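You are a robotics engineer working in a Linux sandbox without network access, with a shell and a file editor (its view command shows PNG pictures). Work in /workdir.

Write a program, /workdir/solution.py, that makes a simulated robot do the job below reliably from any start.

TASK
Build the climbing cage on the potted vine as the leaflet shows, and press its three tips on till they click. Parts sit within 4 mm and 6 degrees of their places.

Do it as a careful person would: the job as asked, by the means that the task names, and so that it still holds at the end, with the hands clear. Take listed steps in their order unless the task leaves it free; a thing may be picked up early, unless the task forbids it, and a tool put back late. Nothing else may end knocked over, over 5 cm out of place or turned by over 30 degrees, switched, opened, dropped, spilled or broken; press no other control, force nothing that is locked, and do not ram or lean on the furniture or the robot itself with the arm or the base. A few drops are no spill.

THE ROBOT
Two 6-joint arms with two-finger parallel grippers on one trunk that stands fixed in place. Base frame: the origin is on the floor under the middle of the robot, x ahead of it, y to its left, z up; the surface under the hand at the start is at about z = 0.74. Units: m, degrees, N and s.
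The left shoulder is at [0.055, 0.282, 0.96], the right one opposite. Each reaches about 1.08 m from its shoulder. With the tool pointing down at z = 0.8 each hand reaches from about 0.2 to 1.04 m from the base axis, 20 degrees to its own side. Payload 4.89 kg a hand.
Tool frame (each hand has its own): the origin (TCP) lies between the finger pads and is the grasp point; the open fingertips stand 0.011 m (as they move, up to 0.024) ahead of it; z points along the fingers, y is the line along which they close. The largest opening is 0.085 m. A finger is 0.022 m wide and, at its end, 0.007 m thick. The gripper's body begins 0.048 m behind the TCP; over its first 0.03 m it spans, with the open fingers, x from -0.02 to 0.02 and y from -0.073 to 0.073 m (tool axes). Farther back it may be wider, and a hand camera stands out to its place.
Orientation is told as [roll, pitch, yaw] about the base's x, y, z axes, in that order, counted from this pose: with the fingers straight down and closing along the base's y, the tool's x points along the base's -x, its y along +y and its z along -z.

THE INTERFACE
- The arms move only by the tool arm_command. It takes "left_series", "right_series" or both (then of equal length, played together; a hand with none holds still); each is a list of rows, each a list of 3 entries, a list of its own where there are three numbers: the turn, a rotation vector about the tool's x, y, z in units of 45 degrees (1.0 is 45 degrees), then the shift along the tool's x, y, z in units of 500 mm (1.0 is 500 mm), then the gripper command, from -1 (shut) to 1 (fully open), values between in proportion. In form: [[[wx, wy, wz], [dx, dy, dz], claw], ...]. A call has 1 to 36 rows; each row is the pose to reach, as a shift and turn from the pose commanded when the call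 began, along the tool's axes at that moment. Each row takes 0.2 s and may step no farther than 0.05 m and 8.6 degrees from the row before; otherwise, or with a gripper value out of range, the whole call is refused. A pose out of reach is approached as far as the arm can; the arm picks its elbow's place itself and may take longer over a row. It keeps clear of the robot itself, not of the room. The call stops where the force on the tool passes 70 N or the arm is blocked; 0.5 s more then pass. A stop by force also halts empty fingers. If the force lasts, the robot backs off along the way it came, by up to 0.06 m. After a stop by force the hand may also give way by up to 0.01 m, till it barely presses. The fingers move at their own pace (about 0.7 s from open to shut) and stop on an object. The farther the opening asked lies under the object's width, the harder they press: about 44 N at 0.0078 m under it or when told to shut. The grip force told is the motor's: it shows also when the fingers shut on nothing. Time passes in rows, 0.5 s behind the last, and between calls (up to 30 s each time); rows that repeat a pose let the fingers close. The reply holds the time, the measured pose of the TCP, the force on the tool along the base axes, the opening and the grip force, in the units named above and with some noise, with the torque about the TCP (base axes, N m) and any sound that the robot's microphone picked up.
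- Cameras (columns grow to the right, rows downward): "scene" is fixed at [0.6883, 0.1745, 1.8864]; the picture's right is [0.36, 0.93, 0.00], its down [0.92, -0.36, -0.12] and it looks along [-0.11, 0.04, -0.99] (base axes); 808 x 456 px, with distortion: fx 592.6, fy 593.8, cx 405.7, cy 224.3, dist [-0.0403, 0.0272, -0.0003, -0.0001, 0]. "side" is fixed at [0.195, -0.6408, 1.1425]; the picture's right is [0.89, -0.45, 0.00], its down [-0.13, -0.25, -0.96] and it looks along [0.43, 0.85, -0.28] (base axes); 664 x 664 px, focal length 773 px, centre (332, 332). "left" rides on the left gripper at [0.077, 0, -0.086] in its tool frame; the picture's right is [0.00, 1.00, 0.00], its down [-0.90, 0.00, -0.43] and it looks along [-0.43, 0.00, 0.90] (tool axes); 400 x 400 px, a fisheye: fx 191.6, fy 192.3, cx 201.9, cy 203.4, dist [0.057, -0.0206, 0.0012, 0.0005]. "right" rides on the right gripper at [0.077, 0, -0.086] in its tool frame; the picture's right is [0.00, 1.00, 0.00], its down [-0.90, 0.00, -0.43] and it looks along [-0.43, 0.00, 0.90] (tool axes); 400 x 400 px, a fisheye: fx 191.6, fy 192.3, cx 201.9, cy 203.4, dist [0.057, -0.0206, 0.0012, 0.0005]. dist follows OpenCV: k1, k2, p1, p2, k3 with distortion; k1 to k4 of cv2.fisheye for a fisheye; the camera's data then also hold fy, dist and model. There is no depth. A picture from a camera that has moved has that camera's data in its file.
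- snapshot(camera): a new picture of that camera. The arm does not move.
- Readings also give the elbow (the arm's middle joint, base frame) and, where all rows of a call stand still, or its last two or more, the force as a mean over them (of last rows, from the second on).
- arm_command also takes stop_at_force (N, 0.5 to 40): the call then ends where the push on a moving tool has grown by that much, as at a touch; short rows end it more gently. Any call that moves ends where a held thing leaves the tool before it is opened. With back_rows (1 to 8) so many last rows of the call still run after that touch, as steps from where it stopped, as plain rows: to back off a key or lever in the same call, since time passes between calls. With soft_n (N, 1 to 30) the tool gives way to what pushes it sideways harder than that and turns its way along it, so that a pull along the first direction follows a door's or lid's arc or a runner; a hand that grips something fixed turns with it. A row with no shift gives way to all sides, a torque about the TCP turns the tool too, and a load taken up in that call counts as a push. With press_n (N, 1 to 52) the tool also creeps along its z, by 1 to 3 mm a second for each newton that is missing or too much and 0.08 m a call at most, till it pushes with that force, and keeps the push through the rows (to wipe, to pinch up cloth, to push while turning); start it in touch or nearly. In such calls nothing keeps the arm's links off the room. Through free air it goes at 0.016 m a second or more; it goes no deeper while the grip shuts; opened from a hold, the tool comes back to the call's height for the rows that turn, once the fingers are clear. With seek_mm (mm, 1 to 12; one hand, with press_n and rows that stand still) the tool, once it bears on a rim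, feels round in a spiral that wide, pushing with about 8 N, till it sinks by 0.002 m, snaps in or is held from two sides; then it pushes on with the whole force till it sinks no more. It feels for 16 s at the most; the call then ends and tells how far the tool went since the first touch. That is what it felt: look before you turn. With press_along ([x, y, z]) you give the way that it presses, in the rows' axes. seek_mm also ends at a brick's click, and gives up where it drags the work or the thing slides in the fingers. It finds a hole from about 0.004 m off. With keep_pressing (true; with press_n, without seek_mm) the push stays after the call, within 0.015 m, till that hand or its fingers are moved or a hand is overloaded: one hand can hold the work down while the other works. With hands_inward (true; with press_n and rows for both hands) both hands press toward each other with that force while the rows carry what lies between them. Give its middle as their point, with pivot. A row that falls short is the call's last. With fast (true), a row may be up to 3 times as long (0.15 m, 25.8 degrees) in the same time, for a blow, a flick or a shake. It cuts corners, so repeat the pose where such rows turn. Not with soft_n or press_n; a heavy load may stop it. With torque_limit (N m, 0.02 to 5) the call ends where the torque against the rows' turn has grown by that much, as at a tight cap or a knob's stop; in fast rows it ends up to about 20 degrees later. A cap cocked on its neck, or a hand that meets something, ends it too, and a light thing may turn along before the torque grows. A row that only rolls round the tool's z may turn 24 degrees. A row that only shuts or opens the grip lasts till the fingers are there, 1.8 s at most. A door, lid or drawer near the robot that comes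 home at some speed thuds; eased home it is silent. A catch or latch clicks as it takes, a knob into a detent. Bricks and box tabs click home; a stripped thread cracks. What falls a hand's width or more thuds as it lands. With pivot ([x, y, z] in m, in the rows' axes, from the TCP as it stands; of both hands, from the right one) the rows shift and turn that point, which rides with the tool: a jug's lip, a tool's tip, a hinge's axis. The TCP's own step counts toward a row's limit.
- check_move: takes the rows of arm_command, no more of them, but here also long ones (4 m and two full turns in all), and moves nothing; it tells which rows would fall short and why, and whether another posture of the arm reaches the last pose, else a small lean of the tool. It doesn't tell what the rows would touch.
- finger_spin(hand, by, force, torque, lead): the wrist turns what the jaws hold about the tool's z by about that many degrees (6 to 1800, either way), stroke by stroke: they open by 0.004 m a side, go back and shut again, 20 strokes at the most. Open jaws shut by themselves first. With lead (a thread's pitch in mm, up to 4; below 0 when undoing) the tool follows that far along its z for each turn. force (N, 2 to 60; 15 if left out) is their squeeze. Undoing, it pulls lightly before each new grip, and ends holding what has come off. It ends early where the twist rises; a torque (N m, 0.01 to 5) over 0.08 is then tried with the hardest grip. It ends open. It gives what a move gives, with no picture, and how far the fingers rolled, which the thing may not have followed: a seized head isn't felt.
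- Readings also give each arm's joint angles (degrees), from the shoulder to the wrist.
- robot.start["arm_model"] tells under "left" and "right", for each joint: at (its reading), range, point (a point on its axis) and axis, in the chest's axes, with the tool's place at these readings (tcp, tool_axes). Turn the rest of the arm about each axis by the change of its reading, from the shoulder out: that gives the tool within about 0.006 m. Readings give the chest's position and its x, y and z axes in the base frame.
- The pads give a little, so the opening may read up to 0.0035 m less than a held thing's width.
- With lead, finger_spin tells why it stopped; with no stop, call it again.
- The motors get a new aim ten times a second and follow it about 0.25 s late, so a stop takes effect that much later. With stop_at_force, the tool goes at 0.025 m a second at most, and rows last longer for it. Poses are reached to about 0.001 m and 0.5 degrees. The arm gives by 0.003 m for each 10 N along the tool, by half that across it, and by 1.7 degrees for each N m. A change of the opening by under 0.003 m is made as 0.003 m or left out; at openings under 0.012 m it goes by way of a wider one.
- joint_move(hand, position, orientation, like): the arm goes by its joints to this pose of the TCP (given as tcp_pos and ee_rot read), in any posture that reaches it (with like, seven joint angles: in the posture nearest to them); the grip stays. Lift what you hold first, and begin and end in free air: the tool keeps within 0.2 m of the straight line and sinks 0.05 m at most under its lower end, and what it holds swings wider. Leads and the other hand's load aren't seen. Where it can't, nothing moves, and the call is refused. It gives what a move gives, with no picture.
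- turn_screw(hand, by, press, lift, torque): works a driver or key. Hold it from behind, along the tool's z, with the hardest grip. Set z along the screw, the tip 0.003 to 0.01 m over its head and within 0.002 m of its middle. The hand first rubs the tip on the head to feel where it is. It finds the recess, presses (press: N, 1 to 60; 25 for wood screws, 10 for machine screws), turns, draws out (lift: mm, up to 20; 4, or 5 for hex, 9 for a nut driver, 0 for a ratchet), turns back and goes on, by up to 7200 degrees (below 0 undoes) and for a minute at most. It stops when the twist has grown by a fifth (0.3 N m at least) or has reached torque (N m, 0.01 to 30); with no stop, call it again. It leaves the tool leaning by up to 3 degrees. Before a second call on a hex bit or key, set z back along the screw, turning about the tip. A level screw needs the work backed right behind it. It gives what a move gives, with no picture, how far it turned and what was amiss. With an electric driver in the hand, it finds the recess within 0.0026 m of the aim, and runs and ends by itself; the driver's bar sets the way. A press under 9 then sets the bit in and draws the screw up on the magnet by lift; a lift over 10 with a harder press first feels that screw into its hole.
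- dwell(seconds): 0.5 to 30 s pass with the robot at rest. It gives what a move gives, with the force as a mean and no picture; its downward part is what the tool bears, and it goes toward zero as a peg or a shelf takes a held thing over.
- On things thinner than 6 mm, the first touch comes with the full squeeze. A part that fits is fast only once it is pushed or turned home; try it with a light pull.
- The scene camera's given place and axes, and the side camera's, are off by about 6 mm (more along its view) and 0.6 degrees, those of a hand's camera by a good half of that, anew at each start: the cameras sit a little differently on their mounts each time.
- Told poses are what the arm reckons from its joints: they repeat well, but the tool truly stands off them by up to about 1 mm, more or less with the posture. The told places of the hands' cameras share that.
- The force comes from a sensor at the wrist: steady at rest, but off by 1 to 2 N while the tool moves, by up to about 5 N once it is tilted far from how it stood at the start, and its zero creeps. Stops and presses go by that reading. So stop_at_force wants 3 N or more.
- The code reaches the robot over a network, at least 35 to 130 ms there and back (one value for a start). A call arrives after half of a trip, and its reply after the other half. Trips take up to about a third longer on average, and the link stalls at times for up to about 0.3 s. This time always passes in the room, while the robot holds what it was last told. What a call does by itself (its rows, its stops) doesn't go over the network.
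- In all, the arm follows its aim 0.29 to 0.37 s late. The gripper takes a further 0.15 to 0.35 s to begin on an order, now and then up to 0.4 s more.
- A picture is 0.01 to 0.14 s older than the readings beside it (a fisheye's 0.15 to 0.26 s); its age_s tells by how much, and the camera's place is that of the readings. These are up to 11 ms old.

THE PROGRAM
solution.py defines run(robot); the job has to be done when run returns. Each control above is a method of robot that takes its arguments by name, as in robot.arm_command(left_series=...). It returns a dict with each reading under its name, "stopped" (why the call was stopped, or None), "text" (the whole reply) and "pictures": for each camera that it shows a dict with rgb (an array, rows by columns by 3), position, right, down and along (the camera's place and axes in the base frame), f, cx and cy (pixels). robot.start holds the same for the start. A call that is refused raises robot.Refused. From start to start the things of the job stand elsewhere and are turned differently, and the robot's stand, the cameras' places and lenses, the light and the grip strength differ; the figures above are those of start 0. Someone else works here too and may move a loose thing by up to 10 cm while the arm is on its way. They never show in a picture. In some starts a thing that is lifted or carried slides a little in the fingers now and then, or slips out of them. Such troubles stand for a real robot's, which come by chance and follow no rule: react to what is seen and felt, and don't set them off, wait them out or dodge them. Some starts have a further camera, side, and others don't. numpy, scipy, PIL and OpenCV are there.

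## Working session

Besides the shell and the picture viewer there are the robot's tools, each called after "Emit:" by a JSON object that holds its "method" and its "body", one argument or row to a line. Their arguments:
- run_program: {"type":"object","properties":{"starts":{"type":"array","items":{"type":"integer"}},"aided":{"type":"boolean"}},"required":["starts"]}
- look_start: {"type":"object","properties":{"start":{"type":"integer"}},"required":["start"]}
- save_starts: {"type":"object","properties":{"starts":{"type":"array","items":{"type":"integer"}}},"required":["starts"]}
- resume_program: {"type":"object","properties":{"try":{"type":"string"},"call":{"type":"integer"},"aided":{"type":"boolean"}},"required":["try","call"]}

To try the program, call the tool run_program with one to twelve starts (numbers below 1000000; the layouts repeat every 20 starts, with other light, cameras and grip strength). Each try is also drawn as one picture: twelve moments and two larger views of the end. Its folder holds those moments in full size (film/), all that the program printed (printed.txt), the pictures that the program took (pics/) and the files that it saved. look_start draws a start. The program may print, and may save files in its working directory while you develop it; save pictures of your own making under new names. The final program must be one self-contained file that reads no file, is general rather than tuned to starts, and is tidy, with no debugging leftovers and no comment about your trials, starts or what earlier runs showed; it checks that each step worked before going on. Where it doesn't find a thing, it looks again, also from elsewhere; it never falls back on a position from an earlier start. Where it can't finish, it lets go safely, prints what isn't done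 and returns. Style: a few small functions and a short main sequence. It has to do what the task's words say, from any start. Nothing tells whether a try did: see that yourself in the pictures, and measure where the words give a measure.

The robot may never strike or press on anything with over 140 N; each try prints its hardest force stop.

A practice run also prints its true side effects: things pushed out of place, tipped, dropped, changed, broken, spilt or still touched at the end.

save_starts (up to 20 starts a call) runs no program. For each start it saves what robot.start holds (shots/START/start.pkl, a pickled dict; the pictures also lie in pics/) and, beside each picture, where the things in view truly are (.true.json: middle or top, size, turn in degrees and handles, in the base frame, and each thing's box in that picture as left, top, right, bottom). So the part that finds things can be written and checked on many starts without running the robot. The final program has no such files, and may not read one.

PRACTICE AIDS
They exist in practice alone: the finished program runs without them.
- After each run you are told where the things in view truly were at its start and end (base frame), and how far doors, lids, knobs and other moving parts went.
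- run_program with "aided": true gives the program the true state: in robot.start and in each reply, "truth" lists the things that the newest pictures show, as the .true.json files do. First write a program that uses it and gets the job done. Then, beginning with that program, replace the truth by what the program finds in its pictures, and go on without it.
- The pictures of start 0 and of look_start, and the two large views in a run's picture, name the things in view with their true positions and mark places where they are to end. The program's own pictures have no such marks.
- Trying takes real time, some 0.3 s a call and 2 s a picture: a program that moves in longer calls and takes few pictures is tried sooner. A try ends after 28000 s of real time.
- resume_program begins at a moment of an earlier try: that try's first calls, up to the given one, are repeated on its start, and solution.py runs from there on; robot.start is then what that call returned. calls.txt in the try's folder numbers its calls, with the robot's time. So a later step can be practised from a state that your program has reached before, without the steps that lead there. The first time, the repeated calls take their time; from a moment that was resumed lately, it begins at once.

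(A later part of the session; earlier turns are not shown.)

Emit:
{"method": "run_program", "body": {
  "starts": [301,323,348,370,392,414,437,459,465,486,500,518]
}}

```text
start 301: the program ran to its end; ended at 1017 s after 634 calls; force stops 0; side effects: none; picture: runs/024_start301/film.png
truly, at the start (base frame, m): potted vine middle [0.59, 0.17, 0.825], turned -133.0 degrees; long stake middle [0.648, -0.008, 0.813], turned -90.0 degrees; long stake middle [0.648, -0.07, 0.813], turned -90.0 degrees; long stake middle [0.648, -0.132, 0.813], turned -90.0 degrees; cage hoop middle [0.556, 0.623, 0.755], turned 150.0 degrees; short stake middle [0.59, -0.008, 0.795], turned -90.0 degrees; short stake middle [0.59, -0.07, 0.795], turned -90.0 degrees; short stake middle [0.59, -0.132, 0.795], turned -90.0 degrees; cage hoop middle [0.551, 0.363, 0.755], turned -178.0 degrees; stake tip middle [0.498, 0.01, 0.757], turned 97.0 degrees; stake tip middle [0.548, -0.049, 0.759], turned -56.0 degrees; stake tip middle [0.596, 0.05, 0.75], turned -72.0 degrees; tea towel middle [0.806, -0.232, 0.763], its own corners [[0.816, -0.094, 0.741], [0.737, -0.239, 0.741], [0.878, -0.34, 0.741], [0.884, -0.2, 0.752]], 23% lying open; stake board middle [0.59, -0.07, 0.753], turned -90.0 degrees; yellow t-shirt middle [0.808, 0.074, 0.772], its own corners (two of the hem, then the upper outer ends) [[0.729, 0.07, 0.741], [0.801, 0.078, 0.741], [0.857, -0.024, 0.741], [0.753, 0.151, 0.741]], the middle of its top edge [0.892, 0.052, 0.745], 20% lying open; hoop board middle [0.573, 0.472, 0.744], turned -91.0 degrees
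truly, at the end (base frame, m): potted vine middle [0.59, 0.17, 0.825], turned -133.0 degrees; long stake middle [0.537, 0.154, 0.894], turned -72.0 degrees; long stake middle [0.631, 0.133, 0.894], turned -41.0 degrees; long stake middle [0.602, 0.224, 0.894], turned -45.0 degrees; cage hoop middle [0.585, 0.169, 1.013], turned -163.0 degrees; short stake middle [0.537, 0.154, 0.988], turned -45.0 degrees; short stake middle [0.63, 0.133, 0.988], turned -49.0 degrees; short stake middle [0.601, 0.223, 0.988], turned -45.0 degrees; cage hoop middle [0.586, 0.17, 0.936], turned -163.0 degrees; stake tip middle [0.63, 0.133, 1.033], turned 143.0 degrees; stake tip middle [0.601, 0.223, 1.033], turned 148.0 degrees; stake tip middle [0.537, 0.154, 1.033], turned 33.0 degrees; hoop board middle [0.573, 0.472, 0.744], turned -91.0 degrees
truly, parts that move: brown carton left top flap turns from 90 (shut) to 0 (open) degrees: 0 at the start, 0 to 0 on the way, 0 at the end; brown carton left wall turns from 90 (shut) to 0 (open) degrees: 2 at the start, 2 to 2 on the way, 2 at the end
Setback: the tip slipped out.
The cage is built and its tips are pressed on.

start 323: the program ran to its end; ended at 1068 s after 699 calls; force stops 0; side effects: none; picture: runs/024_start323/film.png
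truly, at the start (base frame, m): potted vine middle [0.616, 0.251, 0.825], turned -40.0 degrees; long stake middle [0.748, 0.092, 0.813], turned -90.0 degrees; long stake middle [0.748, 0.03, 0.813], turned -90.0 degrees; long stake middle [0.748, -0.032, 0.813], turned -90.0 degrees; cage hoop middle [0.67, 0.652, 0.755], turned 114.0 degrees; short stake middle [0.69, 0.092, 0.795], turned -90.0 degrees; short stake middle [0.69, 0.03, 0.795], turned -90.0 degrees; short stake middle [0.69, -0.032, 0.795], turned -90.0 degrees; cage hoop middle [0.66, 0.462, 0.755], turned -55.0 degrees; stake tip middle [0.718, -0.086, 0.75], turned 86.0 degrees; stake tip middle [0.785, 0.001, 0.753], turned 96.0 degrees; stake tip middle [0.651, -0.034, 0.759], turned -105.0 degrees; hoop board middle [0.659, 0.577, 0.744], turned -82.0 degrees; yellow t-shirt middle [0.908, 0.174, 0.772], its own corners (two of the hem, then the upper outer ends) [[0.829, 0.17, 0.741], [0.901, 0.178, 0.741], [0.957, 0.076, 0.741], [0.853, 0.251, 0.741]], the middle of its top edge [0.992, 0.152, 0.745], 20% lying open; cage leaflet middle [0.957, 0.536, 0.873], turned -92.0 degrees; stake board middle [0.69, 0.03, 0.753], turned -90.0 degrees
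truly, at the end (base frame, m): potted vine middle [0.616, 0.251, 0.825], turned -40.0 degrees; long stake middle [0.635, 0.199, 0.894], turned 18.0 degrees; long stake middle [0.561, 0.261, 0.894], turned -87.0 degrees; long stake middle [0.651, 0.293, 0.894], turned -42.0 degrees; cage hoop middle [0.618, 0.254, 1.013], turned 50.0 degrees; short stake middle [0.561, 0.261, 0.988], turned -13.0 degrees; short stake middle [0.634, 0.199, 0.988], turned -59.0 degrees; short stake middle [0.651, 0.292, 0.988], turned -53.0 degrees; cage hoop middle [0.617, 0.248, 0.936], turned -70.0 degrees; stake tip middle [0.651, 0.292, 1.033], turned -123.0 degrees; stake tip middle [0.561, 0.26, 1.033], turned 179.0 degrees; stake tip middle [0.634, 0.199, 1.033], turned 134.0 degrees; hoop board middle [0.659, 0.577, 0.744], turned -82.0 degrees
Setback: the tip is not where it was.
The cage is built and its tips are pressed on.

start 348: the program ran to its end; ended at 840 s after 551 calls; force stops 0; side effects: none; picture: runs/024_start348/film.png
truly, at the start (base frame, m): potted vine middle [0.579, 0.227, 0.825], turned 160.0 degrees; long stake middle [0.648, 0.042, 0.813], turned -90.0 degrees; long stake middle [0.648, -0.02, 0.813], turned -90.0 degrees; long stake middle [0.648, -0.082, 0.813], turned -90.0 degrees; cage hoop middle [0.589, 0.631, 0.755], turned -120.0 degrees; short stake middle [0.59, 0.042, 0.795], turned -90.0 degrees; short stake middle [0.59, -0.02, 0.795], turned -90.0 degrees; short stake middle [0.59, -0.082, 0.795], turned -90.0 degrees; cage hoop middle [0.576, 0.428, 0.755], turned -179.0 degrees; stake tip middle [0.46, 0.029, 0.75], turned -138.0 degrees; stake tip middle [0.532, -0.02, 0.763], turned -90.0 degrees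; stake tip middle [0.479, -0.099, 0.75], turned 168.0 degrees; cage leaflet middle [0.826, 0.465, 0.873], turned -92.0 degrees; hoop board middle [0.597, 0.494, 0.744], turned -88.0 degrees; stake board middle [0.59, -0.02, 0.753], turned -90.0 degrees; tea towel middle [0.806, -0.182, 0.763], its own corners [[0.816, -0.044, 0.741], [0.737, -0.189, 0.741], [0.878, -0.29, 0.741], [0.884, -0.15, 0.752]], 23% lying open
truly, at the end (base frame, m): potted vine middle [0.579, 0.227, 0.825], turned 160.0 degrees; long stake middle [0.56, 0.175, 0.894], turned -24.0 degrees; long stake middle [0.544, 0.27, 0.894], turned -96.0 degrees; long stake middle [0.633, 0.237, 0.894], turned -80.0 degrees; cage hoop middle [0.576, 0.231, 1.013], turned 129.0 degrees; short stake middle [0.56, 0.176, 0.988], turned -47.0 degrees; short stake middle [0.543, 0.27, 0.988], turned -26.0 degrees; short stake middle [0.633, 0.237, 0.988], turned -61.0 degrees; cage hoop middle [0.577, 0.23, 0.936], turned 131.0 degrees; stake tip middle [0.56, 0.176, 1.033], turned 58.0 degrees; stake tip middle [0.543, 0.27, 1.033], turned -60.0 degrees; stake tip middle [0.633, 0.237, 1.033], turned -103.0 degrees; hoop board middle [0.597, 0.494, 0.744], turned -88.0 degrees
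The cage is built and its tips are pressed on.

start 370: the program ran to its end; ended at 869 s after 563 calls; force stops 0; side effects: none; picture: runs/024_start370/film.png
truly, at the start (base frame, m): potted vine middle [0.608, 0.122, 0.825], turned 3.0 degrees; long stake middle [0.658, -0.065, 0.813], turned -94.0 degrees; long stake middle [0.654, -0.127, 0.813], turned -94.0 degrees; long stake middle [0.65, -0.189, 0.813], turned -94.0 degrees; cage hoop middle [0.597, 0.495, 0.755], turned 177.0 degrees; short stake middle [0.6, -0.061, 0.795], turned -94.0 degrees; short stake middle [0.596, -0.123, 0.795], turned -94.0 degrees; short stake middle [0.592, -0.185, 0.795], turned -94.0 degrees; cage hoop middle [0.526, 0.314, 0.755], turned 109.0 degrees; stake tip middle [0.525, -0.033, 0.759], turned 34.0 degrees; stake tip middle [0.557, -0.081, 0.759], turned -156.0 degrees; stake tip middle [0.468, -0.098, 0.75], turned -36.0 degrees; tea towel middle [0.806, -0.282, 0.763], its own corners [[0.816, -0.144, 0.741], [0.737, -0.289, 0.741], [0.878, -0.39, 0.741], [0.884, -0.25, 0.752]], 23% lying open; stake board middle [0.596, -0.123, 0.753], turned -94.0 degrees; hoop board middle [0.576, 0.394, 0.744], turned -97.0 degrees; yellow t-shirt middle [0.808, 0.024, 0.772], its own corners (two of the hem, then the upper outer ends) [[0.729, 0.02, 0.741], [0.801, 0.028, 0.741], [0.857, -0.074, 0.741], [0.753, 0.101, 0.741]], the middle of its top edge [0.892, 0.002, 0.745], 20% lying open
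truly, at the end (base frame, m): potted vine middle [0.608, 0.122, 0.825], turned 3.0 degrees; long stake middle [0.561, 0.091, 0.894], turned -60.0 degrees; long stake middle [0.657, 0.096, 0.894], turned -60.0 degrees; long stake middle [0.605, 0.177, 0.894], turned -16.0 degrees; cage hoop middle [0.605, 0.118, 1.013], turned -147.0 degrees; short stake middle [0.561, 0.091, 0.988], turned -33.0 degrees; short stake middle [0.657, 0.096, 0.988], turned -50.0 degrees; short stake middle [0.605, 0.176, 0.988], turned -20.0 degrees; cage hoop middle [0.604, 0.119, 0.936], turned -147.0 degrees; stake tip middle [0.561, 0.091, 1.033], turned -180.0 degrees; stake tip middle [0.657, 0.096, 1.033], turned 149.0 degrees; stake tip middle [0.605, 0.176, 1.033], turned -9.0 degrees; hoop board middle [0.576, 0.394, 0.744], turned -97.0 degrees; stake board middle [0.596, -0.123, 0.753], turned -94.0 degrees
The cage is built and its tips are pressed on.

start 392: the program ran to its end; ended at 1038 s after 672 calls; force stops 0; side effects: none; picture: runs/024_start392/film.png
truly, at the start (base frame, m): potted vine middle [0.57, 0.218, 0.825], turned 21.0 degrees; long stake middle [0.688, 0.052, 0.813], turned -86.0 degrees; long stake middle [0.692, -0.01, 0.813], turned -86.0 degrees; long stake middle [0.696, -0.072, 0.813], turned -86.0 degrees; cage hoop middle [0.657, 0.633, 0.755], turned -78.0 degrees; short stake middle [0.63, 0.048, 0.795], turned -86.0 degrees; short stake middle [0.634, -0.014, 0.795], turned -86.0 degrees; short stake middle [0.638, -0.076, 0.795], turned -86.0 degrees; cage hoop middle [0.585, 0.438, 0.755], turned 8.0 degrees; stake tip middle [0.582, -0.122, 0.753], turned 7.0 degrees; stake tip middle [0.558, 0.09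, 0.75], turned -99.0 degrees; stake tip middle [0.561, -0.019, 0.759], turned -118.0 degrees; hoop board middle [0.623, 0.511, 0.744], turned -89.0 degrees; tea towel middle [0.856, -0.182, 0.763], its own corners [[0.866, -0.044, 0.741], [0.787, -0.189, 0.741], [0.928, -0.29, 0.741], [0.934, -0.15, 0.752]], 23% lying open; cage leaflet middle [0.886, 0.512, 0.873], turned -96.0 degrees; stake board middle [0.634, -0.014, 0.753], turned -86.0 degrees
truly, at the end (base frame, m): potted vine middle [0.57, 0.218, 0.825], turned 21.0 degrees; long stake middle [0.535, 0.176, 0.894], turned -36.0 degrees; long stake middle [0.624, 0.209, 0.894], turned -83.0 degrees; long stake middle [0.55, 0.269, 0.894], turned -22.0 degrees; cage hoop middle [0.568, 0.215, 1.013], turned -129.0 degrees; short stake middle [0.535, 0.176, 0.988], turned -40.0 degrees; short stake middle [0.55, 0.269, 0.988], turned -8.0 degrees; short stake middle [0.623, 0.209, 0.988], turned -60.0 degrees; cage hoop middle [0.573, 0.217, 0.936], turned -9.0 degrees; stake tip middle [0.55, 0.269, 1.033], turned 166.0 degrees; stake tip middle [0.535, 0.176, 1.033], turned -92.0 degrees; stake tip middle [0.623, 0.209, 1.033], turned 149.0 degrees; hoop board middle [0.623, 0.511, 0.744], turned -89.0 degrees
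Setback: the long stake slipped out.
The cage is built and its tips are pressed on.

start 414: the program ran to its end; ended at 1042 s after 690 calls; force stops 0; side effects: none; picture: runs/024_start414/film.png
truly, at the start (base frame, m): potted vine middle [0.644, 0.123, 0.825], turned -114.0 degrees; long stake middle [0.748, -0.058, 0.813], turned -90.0 degrees; long stake middle [0.748, -0.12, 0.813], turned -90.0 degrees; long stake middle [0.748, -0.182, 0.813], turned -90.0 degrees; cage hoop middle [0.664, 0.543, 0.755], turned -130.0 degrees; short stake middle [0.69, -0.058, 0.795], turned -90.0 degrees; short stake middle [0.69, -0.12, 0.795], turned -90.0 degrees; short stake middle [0.69, -0.182, 0.795], turned -90.0 degrees; cage hoop middle [0.677, 0.35, 0.755], turned 1.0 degrees; stake tip middle [0.62, -0.193, 0.759], turned 15.0 degrees; stake tip middle [0.585, -0.069, 0.75], turned 36.0 degrees; stake tip middle [0.692, -0.246, 0.75], turned -122.0 degrees; hoop board middle [0.677, 0.428, 0.744], turned -89.0 degrees; cage leaflet middle [0.942, 0.395, 0.873], turned -90.0 degrees; stake board middle [0.69, -0.12, 0.753], turned -90.0 degrees; yellow t-shirt middle [0.908, 0.024, 0.772], its own corners (two of the hem, then the upper outer ends) [[0.829, 0.02, 0.741], [0.901, 0.028, 0.741], [0.957, -0.074, 0.741], [0.853, 0.101, 0.741]], the middle of its top edge [0.992, 0.002, 0.745], 20% lying open
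truly, at the end (base frame, m): potted vine middle [0.644, 0.123, 0.825], turned -114.0 degrees; long stake middle [0.599, 0.091, 0.894], turned -58.0 degrees; long stake middle [0.694, 0.101, 0.894], turned -43.0 degrees; long stake middle [0.638, 0.178, 0.894], turned -38.0 degrees; cage hoop middle [0.64, 0.121, 1.013], turned -144.0 degrees; short stake middle [0.599, 0.09, 0.988], turned -30.0 degrees; short stake middle [0.694, 0.101, 0.988], turned -58.0 degrees; short stake middle [0.638, 0.177, 0.988], turned -30.0 degrees; cage hoop middle [0.644, 0.127, 0.936], turned 96.0 degrees; stake tip middle [0.694, 0.101, 1.033], turned -66.0 degrees; stake tip middle [0.599, 0.09, 1.033], turned 50.0 degrees; stake tip middle [0.638, 0.177, 1.033], turned -29.0 degrees; hoop board middle [0.677, 0.428, 0.744], turned -89.0 degrees
Setback: the tip slipped out.
The cage is built and its tips are pressed on.

start 437: the program ran to its end; ended at 945 s after 627 calls; force stops 0; side effects: none; picture: runs/024_start437/film.png
truly, at the start (base frame, m): potted vine middle [0.574, 0.131, 0.825], turned 5.0 degrees; long stake middle [0.69, 0.001, 0.813], turned -86.0 degrees; long stake middle [0.695, -0.061, 0.813], turned -86.0 degrees; long stake middle [0.699, -0.122, 0.813], turned -86.0 degrees; cage hoop middle [0.65, 0.624, 0.755], turned 71.0 degrees; short stake middle [0.632, -0.003, 0.795], turned -86.0 degrees; short stake middle [0.637, -0.065, 0.795], turned -86.0 degrees; short stake middle [0.641, -0.127, 0.795], turned -86.0 degrees; cage hoop middle [0.656, 0.393, 0.755], turned -176.0 degrees; stake tip middle [0.598, 0.001, 0.759], turned 57.0 degrees; stake tip middle [0.572, -0.048, 0.759], turned 172.0 degrees; stake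 tip middle [0.544, -0.087, 0.756], turned 92.0 degrees; stake board middle [0.637, -0.065, 0.753], turned -86.0 degrees; hoop board middle [0.624, 0.505, 0.744], turned -91.0 degrees; tea towel middle [0.856, -0.232, 0.763], its own corners [[0.866, -0.094, 0.741], [0.787, -0.239, 0.741], [0.928, -0.34, 0.741], [0.934, -0.2, 0.752]], 23% lying open
truly, at the end (base frame, m): potted vine middle [0.574, 0.131, 0.825], turned 5.0 degrees; long stake middle [0.528, 0.099, 0.894], turned -50.0 degrees; long stake middle [0.623, 0.108, 0.894], turned -66.0 degrees; long stake middle [0.568, 0.186, 0.894], turned -25.0 degrees; cage hoop middle [0.577, 0.13, 1.013], turned -25.0 degrees; short stake middle [0.529, 0.099, 0.988], turned -42.0 degrees; short stake middle [0.623, 0.109, 0.988], turned -56.0 degrees; short stake middle [0.569, 0.185, 0.988], turned -21.0 degrees; cage hoop middle [0.574, 0.135, 0.936], turned 95.0 degrees; stake tip middle [0.529, 0.099, 1.033], turned 177.0 degrees; stake tip middle [0.623, 0.109, 1.033], turned 152.0 degrees; stake tip middle [0.569, 0.185, 1.033], turned 142.0 degrees; hoop board middle [0.624, 0.505, 0.744], turned -91.0 degrees
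Setback: the tip is not where it was.
The cage is built and its tips are pressed on.

start 459: the program ran to its end; ended at 940 s after 588 calls; force stops 0; side effects: none; picture: runs/024_start459/film.png
truly, at the start (base frame, m): potted vine middle [0.622, 0.112, 0.825], turned -4.0 degrees; long stake middle [0.748, -0.058, 0.813], turned -90.0 degrees; long stake middle [0.748, -0.12, 0.813], turned -90.0 degrees; long stake middle [0.748, -0.182, 0.813], turned -90.0 degrees; cage hoop middle [0.645, 0.529, 0.755], turned 103.0 degrees; short stake middle [0.69, -0.058, 0.795], turned -90.0 degrees; short stake middle [0.69, -0.12, 0.795], turned -90.0 degrees; short stake middle [0.69, -0.182, 0.795], turned -90.0 degrees; cage hoop middle [0.634, 0.316, 0.755], turned -154.0 degrees; stake tip middle [0.795, -0.103, 0.75], turned -66.0 degrees; stake tip middle [0.655, -0.14, 0.759], turned -172.0 degrees; stake tip middle [0.636, -0.048, 0.759], turned 116.0 degrees; hoop board middle [0.681, 0.406, 0.744], turned -91.0 degrees; yellow t-shirt middle [0.908, 0.024, 0.772], its own corners (two of the hem, then the upper outer ends) [[0.829, 0.02, 0.741], [0.901, 0.028, 0.741], [0.957, -0.074, 0.741], [0.853, 0.101, 0.741]], the middle of its top edge [0.992, 0.002, 0.745], 20% lying open; tea towel middle [0.906, -0.282, 0.763], its own corners [[0.916, -0.144, 0.741], [0.837, -0.289, 0.741], [0.978, -0.39, 0.741], [0.984, -0.25, 0.752]], 23% lying open; cage leaflet middle [0.927, 0.41, 0.873], turned -93.0 degrees
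truly, at the end (base frame, m): potted vine middle [0.622, 0.111, 0.825], turned -5.0 degrees; long stake middle [0.572, 0.088, 0.894], turned -69.0 degrees; long stake middle [0.666, 0.079, 0.894], turned -66.0 degrees; long stake middle [0.626, 0.166, 0.894], turned -35.0 degrees; cage hoop middle [0.622, 0.115, 1.013], turned 85.0 degrees; short stake middle [0.572, 0.088, 0.988], turned -28.0 degrees; short stake middle [0.666, 0.079, 0.988], turned -53.0 degrees; short stake middle [0.626, 0.167, 0.988], turned -44.0 degrees; cage hoop middle [0.618, 0.109, 0.936], turned -155.0 degrees; stake tip middle [0.666, 0.079, 1.033], turned 60.0 degrees; stake tip middle [0.626, 0.167, 1.033], turned 135.0 degrees; stake tip middle [0.572, 0.087, 1.033], turned -178.0 degrees
The cage is built and its tips are pressed on.

start 465: the program ran to its end; ended at 877 s after 542 calls; force stops 0; side effects: none; picture: runs/024_start465/film.png
truly, at the start (base frame, m): potted vine middle [0.603, 0.175, 0.825], turned -89.0 degrees; long stake middle [0.648, 0.042, 0.813], turned -90.0 degrees; long stake middle [0.648, -0.02, 0.813], turned -90.0 degrees; long stake middle [0.648, -0.082, 0.813], turned -90.0 degrees; cage hoop middle [0.59, 0.593, 0.755], turned 9.0 degrees; short stake middle [0.59, 0.042, 0.795], turned -90.0 degrees; short stake middle [0.59, -0.02, 0.795], turned -90.0 degrees; short stake middle [0.59, -0.082, 0.795], turned -90.0 degrees; cage hoop middle [0.576, 0.395, 0.755], turned -100.0 degrees; stake tip middle [0.703, -0.015, 0.75], turned -92.0 degrees; stake tip middle [0.478, -0.064, 0.75], turned 44.0 degrees; stake tip middle [0.557, -0.064, 0.759], turned 172.0 degrees; hoop board middle [0.604, 0.516, 0.744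], turned -81.0 degrees; cage leaflet middle [0.846, 0.528, 0.873], turned -90.0 degrees; yellow t-shirt middle [0.808, 0.124, 0.772], its own corners (two of the hem, then the upper outer ends) [[0.729, 0.12, 0.741], [0.801, 0.128, 0.741], [0.857, 0.026, 0.741], [0.753, 0.201, 0.741]], the middle of its top edge [0.892, 0.102, 0.745], 20% lying open; stake board middle [0.59, -0.02, 0.753], turned -90.0 degrees
truly, at the end (base frame, m): potted vine middle [0.596, 0.264, 0.825], turned -92.0 degrees; long stake middle [0.567, 0.217, 0.894], turned -33.0 degrees; long stake middle [0.57, 0.312, 0.894], turned -13.0 degrees; long stake middle [0.651, 0.262, 0.894], turned -90.0 degrees; cage hoop middle [0.6, 0.264, 1.013], turned -2.0 degrees; short stake middle [0.567, 0.217, 0.988], turned -44.0 degrees; short stake middle [0.57, 0.312, 0.988], turned -44.0 degrees; short stake middle [0.651, 0.261, 0.988], turned -51.0 degrees; cage hoop middle [0.594, 0.26, 0.936], turned -122.0 degrees; stake tip middle [0.567, 0.217, 1.033], turned 148.0 degrees; stake tip middle [0.57, 0.312, 1.033], turned -174.0 degrees; stake tip middle [0.651, 0.261, 1.033], turned 161.0 degrees; hoop board middle [0.604, 0.516, 0.744], turned -81.0 degrees
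The cage is built and its tips are pressed on.

start 486: the program ran to its end; ended at 1052 s after 690 calls; force stops 0; side effects: none; picture: runs/024_start486/film.png
truly, at the start (base frame, m): potted vine middle [0.481, 0.075, 0.825], turned 88.0 degrees; long stake middle [0.648, -0.058, 0.813], turned -90.0 degrees; long stake middle [0.648, -0.12, 0.813], turned -90.0 degrees; long stake middle [0.648, -0.182, 0.813], turned -90.0 degrees; cage hoop middle [0.536, 0.566, 0.753], turned -27.0 degrees; short stake middle [0.59, -0.058, 0.795], turned -90.0 degrees; short stake middle [0.59, -0.12, 0.795], turned -90.0 degrees; short stake middle [0.59, -0.182, 0.795], turned -90.0 degrees; cage hoop middle [0.605, 0.322, 0.755], turned 20.0 degrees; stake tip middle [0.532, -0.058, 0.763], turned -90.0 degrees; stake tip middle [0.712, -0.214, 0.75], turned 167.0 degrees; stake tip middle [0.556, -0.17, 0.759], turned 13.0 degrees; tea towel middle [0.806, -0.282, 0.763], its own corners [[0.816, -0.143, 0.741], [0.737, -0.289, 0.741], [0.878, -0.389, 0.741], [0.884, -0.25, 0.752]], 23% lying open; stake board middle [0.59, -0.12, 0.753], turned -90.0 degrees; hoop board middle [0.58, 0.415, 0.744], turned -90.0 degrees
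truly, at the end (base frame, m): potted vine middle [0.481, 0.075, 0.825], turned 88.0 degrees; long stake middle [0.426, 0.077, 0.894], turned -45.0 degrees; long stake middle [0.507, 0.026, 0.894], turned -16.0 degrees; long stake middle [0.51, 0.122, 0.894], turned -79.0 degrees; cage hoop middle [0.482, 0.072, 1.013], turned -62.0 degrees; short stake middle [0.426, 0.078, 0.988], turned -61.0 degrees; short stake middle [0.506, 0.026, 0.988], turned -55.0 degrees; short stake middle [0.51, 0.123, 0.988], turned -44.0 degrees; cage hoop middle [0.483, 0.078, 0.936], turned 57.0 degrees; stake tip middle [0.426, 0.078, 1.033], turned -71.0 degrees; stake tip middle [0.51, 0.123, 1.033], turned 34.0 degrees; stake tip middle [0.506, 0.026, 1.033], turned 103.0 degrees; hoop board middle [0.58, 0.415, 0.744], turned -90.0 degrees; stake board middle [0.59, -0.119, 0.753], turned -90.0 degrees
Setback: the long stake slipped out.
Setback: the long stake is not where it was.
The cage is built and its tips are pressed on.

start 500: the program ran to its end; ended at 834 s after 553 calls; force stops 0; side effects: none; picture: runs/024_start500/film.png
truly, at the start (base frame, m): potted vine middle [0.599, 0.157, 0.825], turned 26.0 degrees; long stake middle [0.648, -0.008, 0.813], turned -90.0 degrees; long stake middle [0.648, -0.07, 0.813], turned -90.0 degrees; long stake middle [0.648, -0.132, 0.813], turned -90.0 degrees; cage hoop middle [0.597, 0.622, 0.755], turned 136.0 degrees; short stake middle [0.59, -0.008, 0.795], turned -90.0 degrees; short stake middle [0.59, -0.07, 0.795], turned -90.0 degrees; short stake middle [0.59, -0.132, 0.795], turned -90.0 degrees; cage hoop middle [0.538, 0.393, 0.755], turned 108.0 degrees; stake tip middle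 [0.521, -0.039, 0.759], turned -158.0 degrees; stake tip middle [0.494, -0.087, 0.753], turned -96.0 degrees; stake tip middle [0.672, -0.18, 0.75], turned -155.0 degrees; hoop board middle [0.579, 0.468, 0.744], turned -90.0 degrees; tea towel middle [0.806, -0.232, 0.763], its own corners [[0.816, -0.094, 0.741], [0.737, -0.239, 0.741], [0.878, -0.34, 0.741], [0.884, -0.2, 0.752]], 23% lying open; stake board middle [0.59, -0.07, 0.753], turned -90.0 degrees; yellow t-shirt middle [0.808, 0.074, 0.772], its own corners (two of the hem, then the upper outer ends) [[0.729, 0.07, 0.741], [0.801, 0.078, 0.741], [0.857, -0.024, 0.741], [0.753, 0.151, 0.741]], the middle of its top edge [0.892, 0.052, 0.745], 20% lying open
truly, at the end (base frame, m): potted vine middle [0.599, 0.157, 0.825], turned 26.0 degrees; long stake middle [0.569, 0.112, 0.894], turned -39.0 degrees; long stake middle [0.576, 0.207, 0.894], turned -19.0 degrees; long stake middle [0.654, 0.154, 0.894], turned -96.0 degrees; cage hoop middle [0.598, 0.161, 1.013], turned 116.0 degrees; short stake middle [0.569, 0.112, 0.988], turned -47.0 degrees; short stake middle [0.576, 0.206, 0.988], turned -12.0 degrees; short stake middle [0.654, 0.154, 0.988], turned -48.0 degrees; cage hoop middle [0.598, 0.16, 0.936], turned 116.0 degrees; stake tip middle [0.569, 0.112, 1.033], turned 151.0 degrees; stake tip middle [0.576, 0.205, 1.033], turned 165.0 degrees; stake tip middle [0.654, 0.154, 1.033], turned 114.0 degrees; hoop board middle [0.579, 0.468, 0.744], turned -90.0 degrees
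The cage is built and its tips are pressed on.

start 518: the program ran to its end; ended at 916 s after 603 calls; force stops 0; side effects: none; picture: runs/024_start518/film.png
truly, at the start (base frame, m): potted vine middle [0.606, 0.137, 0.825], turned 91.0 degrees; long stake middle [0.648, -0.058, 0.813], turned -90.0 degrees; long stake middle [0.648, -0.12, 0.813], turned -90.0 degrees; long stake middle [0.648, -0.182, 0.813], turned -90.0 degrees; cage hoop middle [0.614, 0.519, 0.755], turned -170.0 degrees; short stake middle [0.59, -0.058, 0.795], turned -90.0 degrees; short stake middle [0.59, -0.12, 0.795], turned -90.0 degrees; short stake middle [0.59, -0.182, 0.795], turned -90.0 degrees; cage hoop middle [0.538, 0.361, 0.755], turned 72.0 degrees; stake tip middle [0.444, -0.151, 0.75], turned 178.0 degrees; stake tip middle [0.537, -0.083, 0.759], turned -96.0 degrees; stake tip middle [0.521, -0.239, 0.75], turned 116.0 degrees; hoop board middle [0.58, 0.415, 0.744], turned -90.0 degrees; stake board middle [0.59, -0.12, 0.753], turned -90.0 degrees; yellow t-shirt middle [0.808, 0.025, 0.772], its own corners (two of the hem, then the upper outer ends) [[0.729, 0.02, 0.741], [0.801, 0.029, 0.741], [0.857, -0.074, 0.741], [0.753, 0.101, 0.741]], the middle of its top edge [0.892, 0.002, 0.745], 20% lying open; tea towel middle [0.806, -0.282, 0.763], its own corners [[0.816, -0.143, 0.741], [0.737, -0.289, 0.741], [0.878, -0.389, 0.741], [0.884, -0.25, 0.752]], 23% lying open
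truly, at the end (base frame, m): potted vine middle [0.606, 0.137, 0.825], turned 91.0 degrees; long stake middle [0.552, 0.136, 0.894], turned -93.0 degrees; long stake middle [0.635, 0.09, 0.894], turned -14.0 degrees; long stake middle [0.633, 0.185, 0.894], turned -45.0 degrees; cage hoop middle [0.602, 0.137, 1.013], turned -178.0 degrees; short stake middle [0.552, 0.136, 0.988], turned -46.0 degrees; short stake middle [0.636, 0.089, 0.988], turned -46.0 degrees; short stake middle [0.632, 0.185, 0.988], turned -44.0 degrees; cage hoop middle [0.609, 0.14, 0.936], turned 62.0 degrees; stake tip middle [0.636, 0.089, 1.033], turned -137.0 degrees; stake tip middle [0.552, 0.136, 1.033], turned 166.0 degrees; stake tip middle [0.632, 0.185, 1.033], turned 171.0 degrees; hoop board middle [0.58, 0.415, 0.744], turned -90.0 degrees; stake board middle [0.59, -0.12, 0.753], turned -90.0 degrees
Setback: the tip is not where it was.
The cage is built and its tips are pressed on.
```

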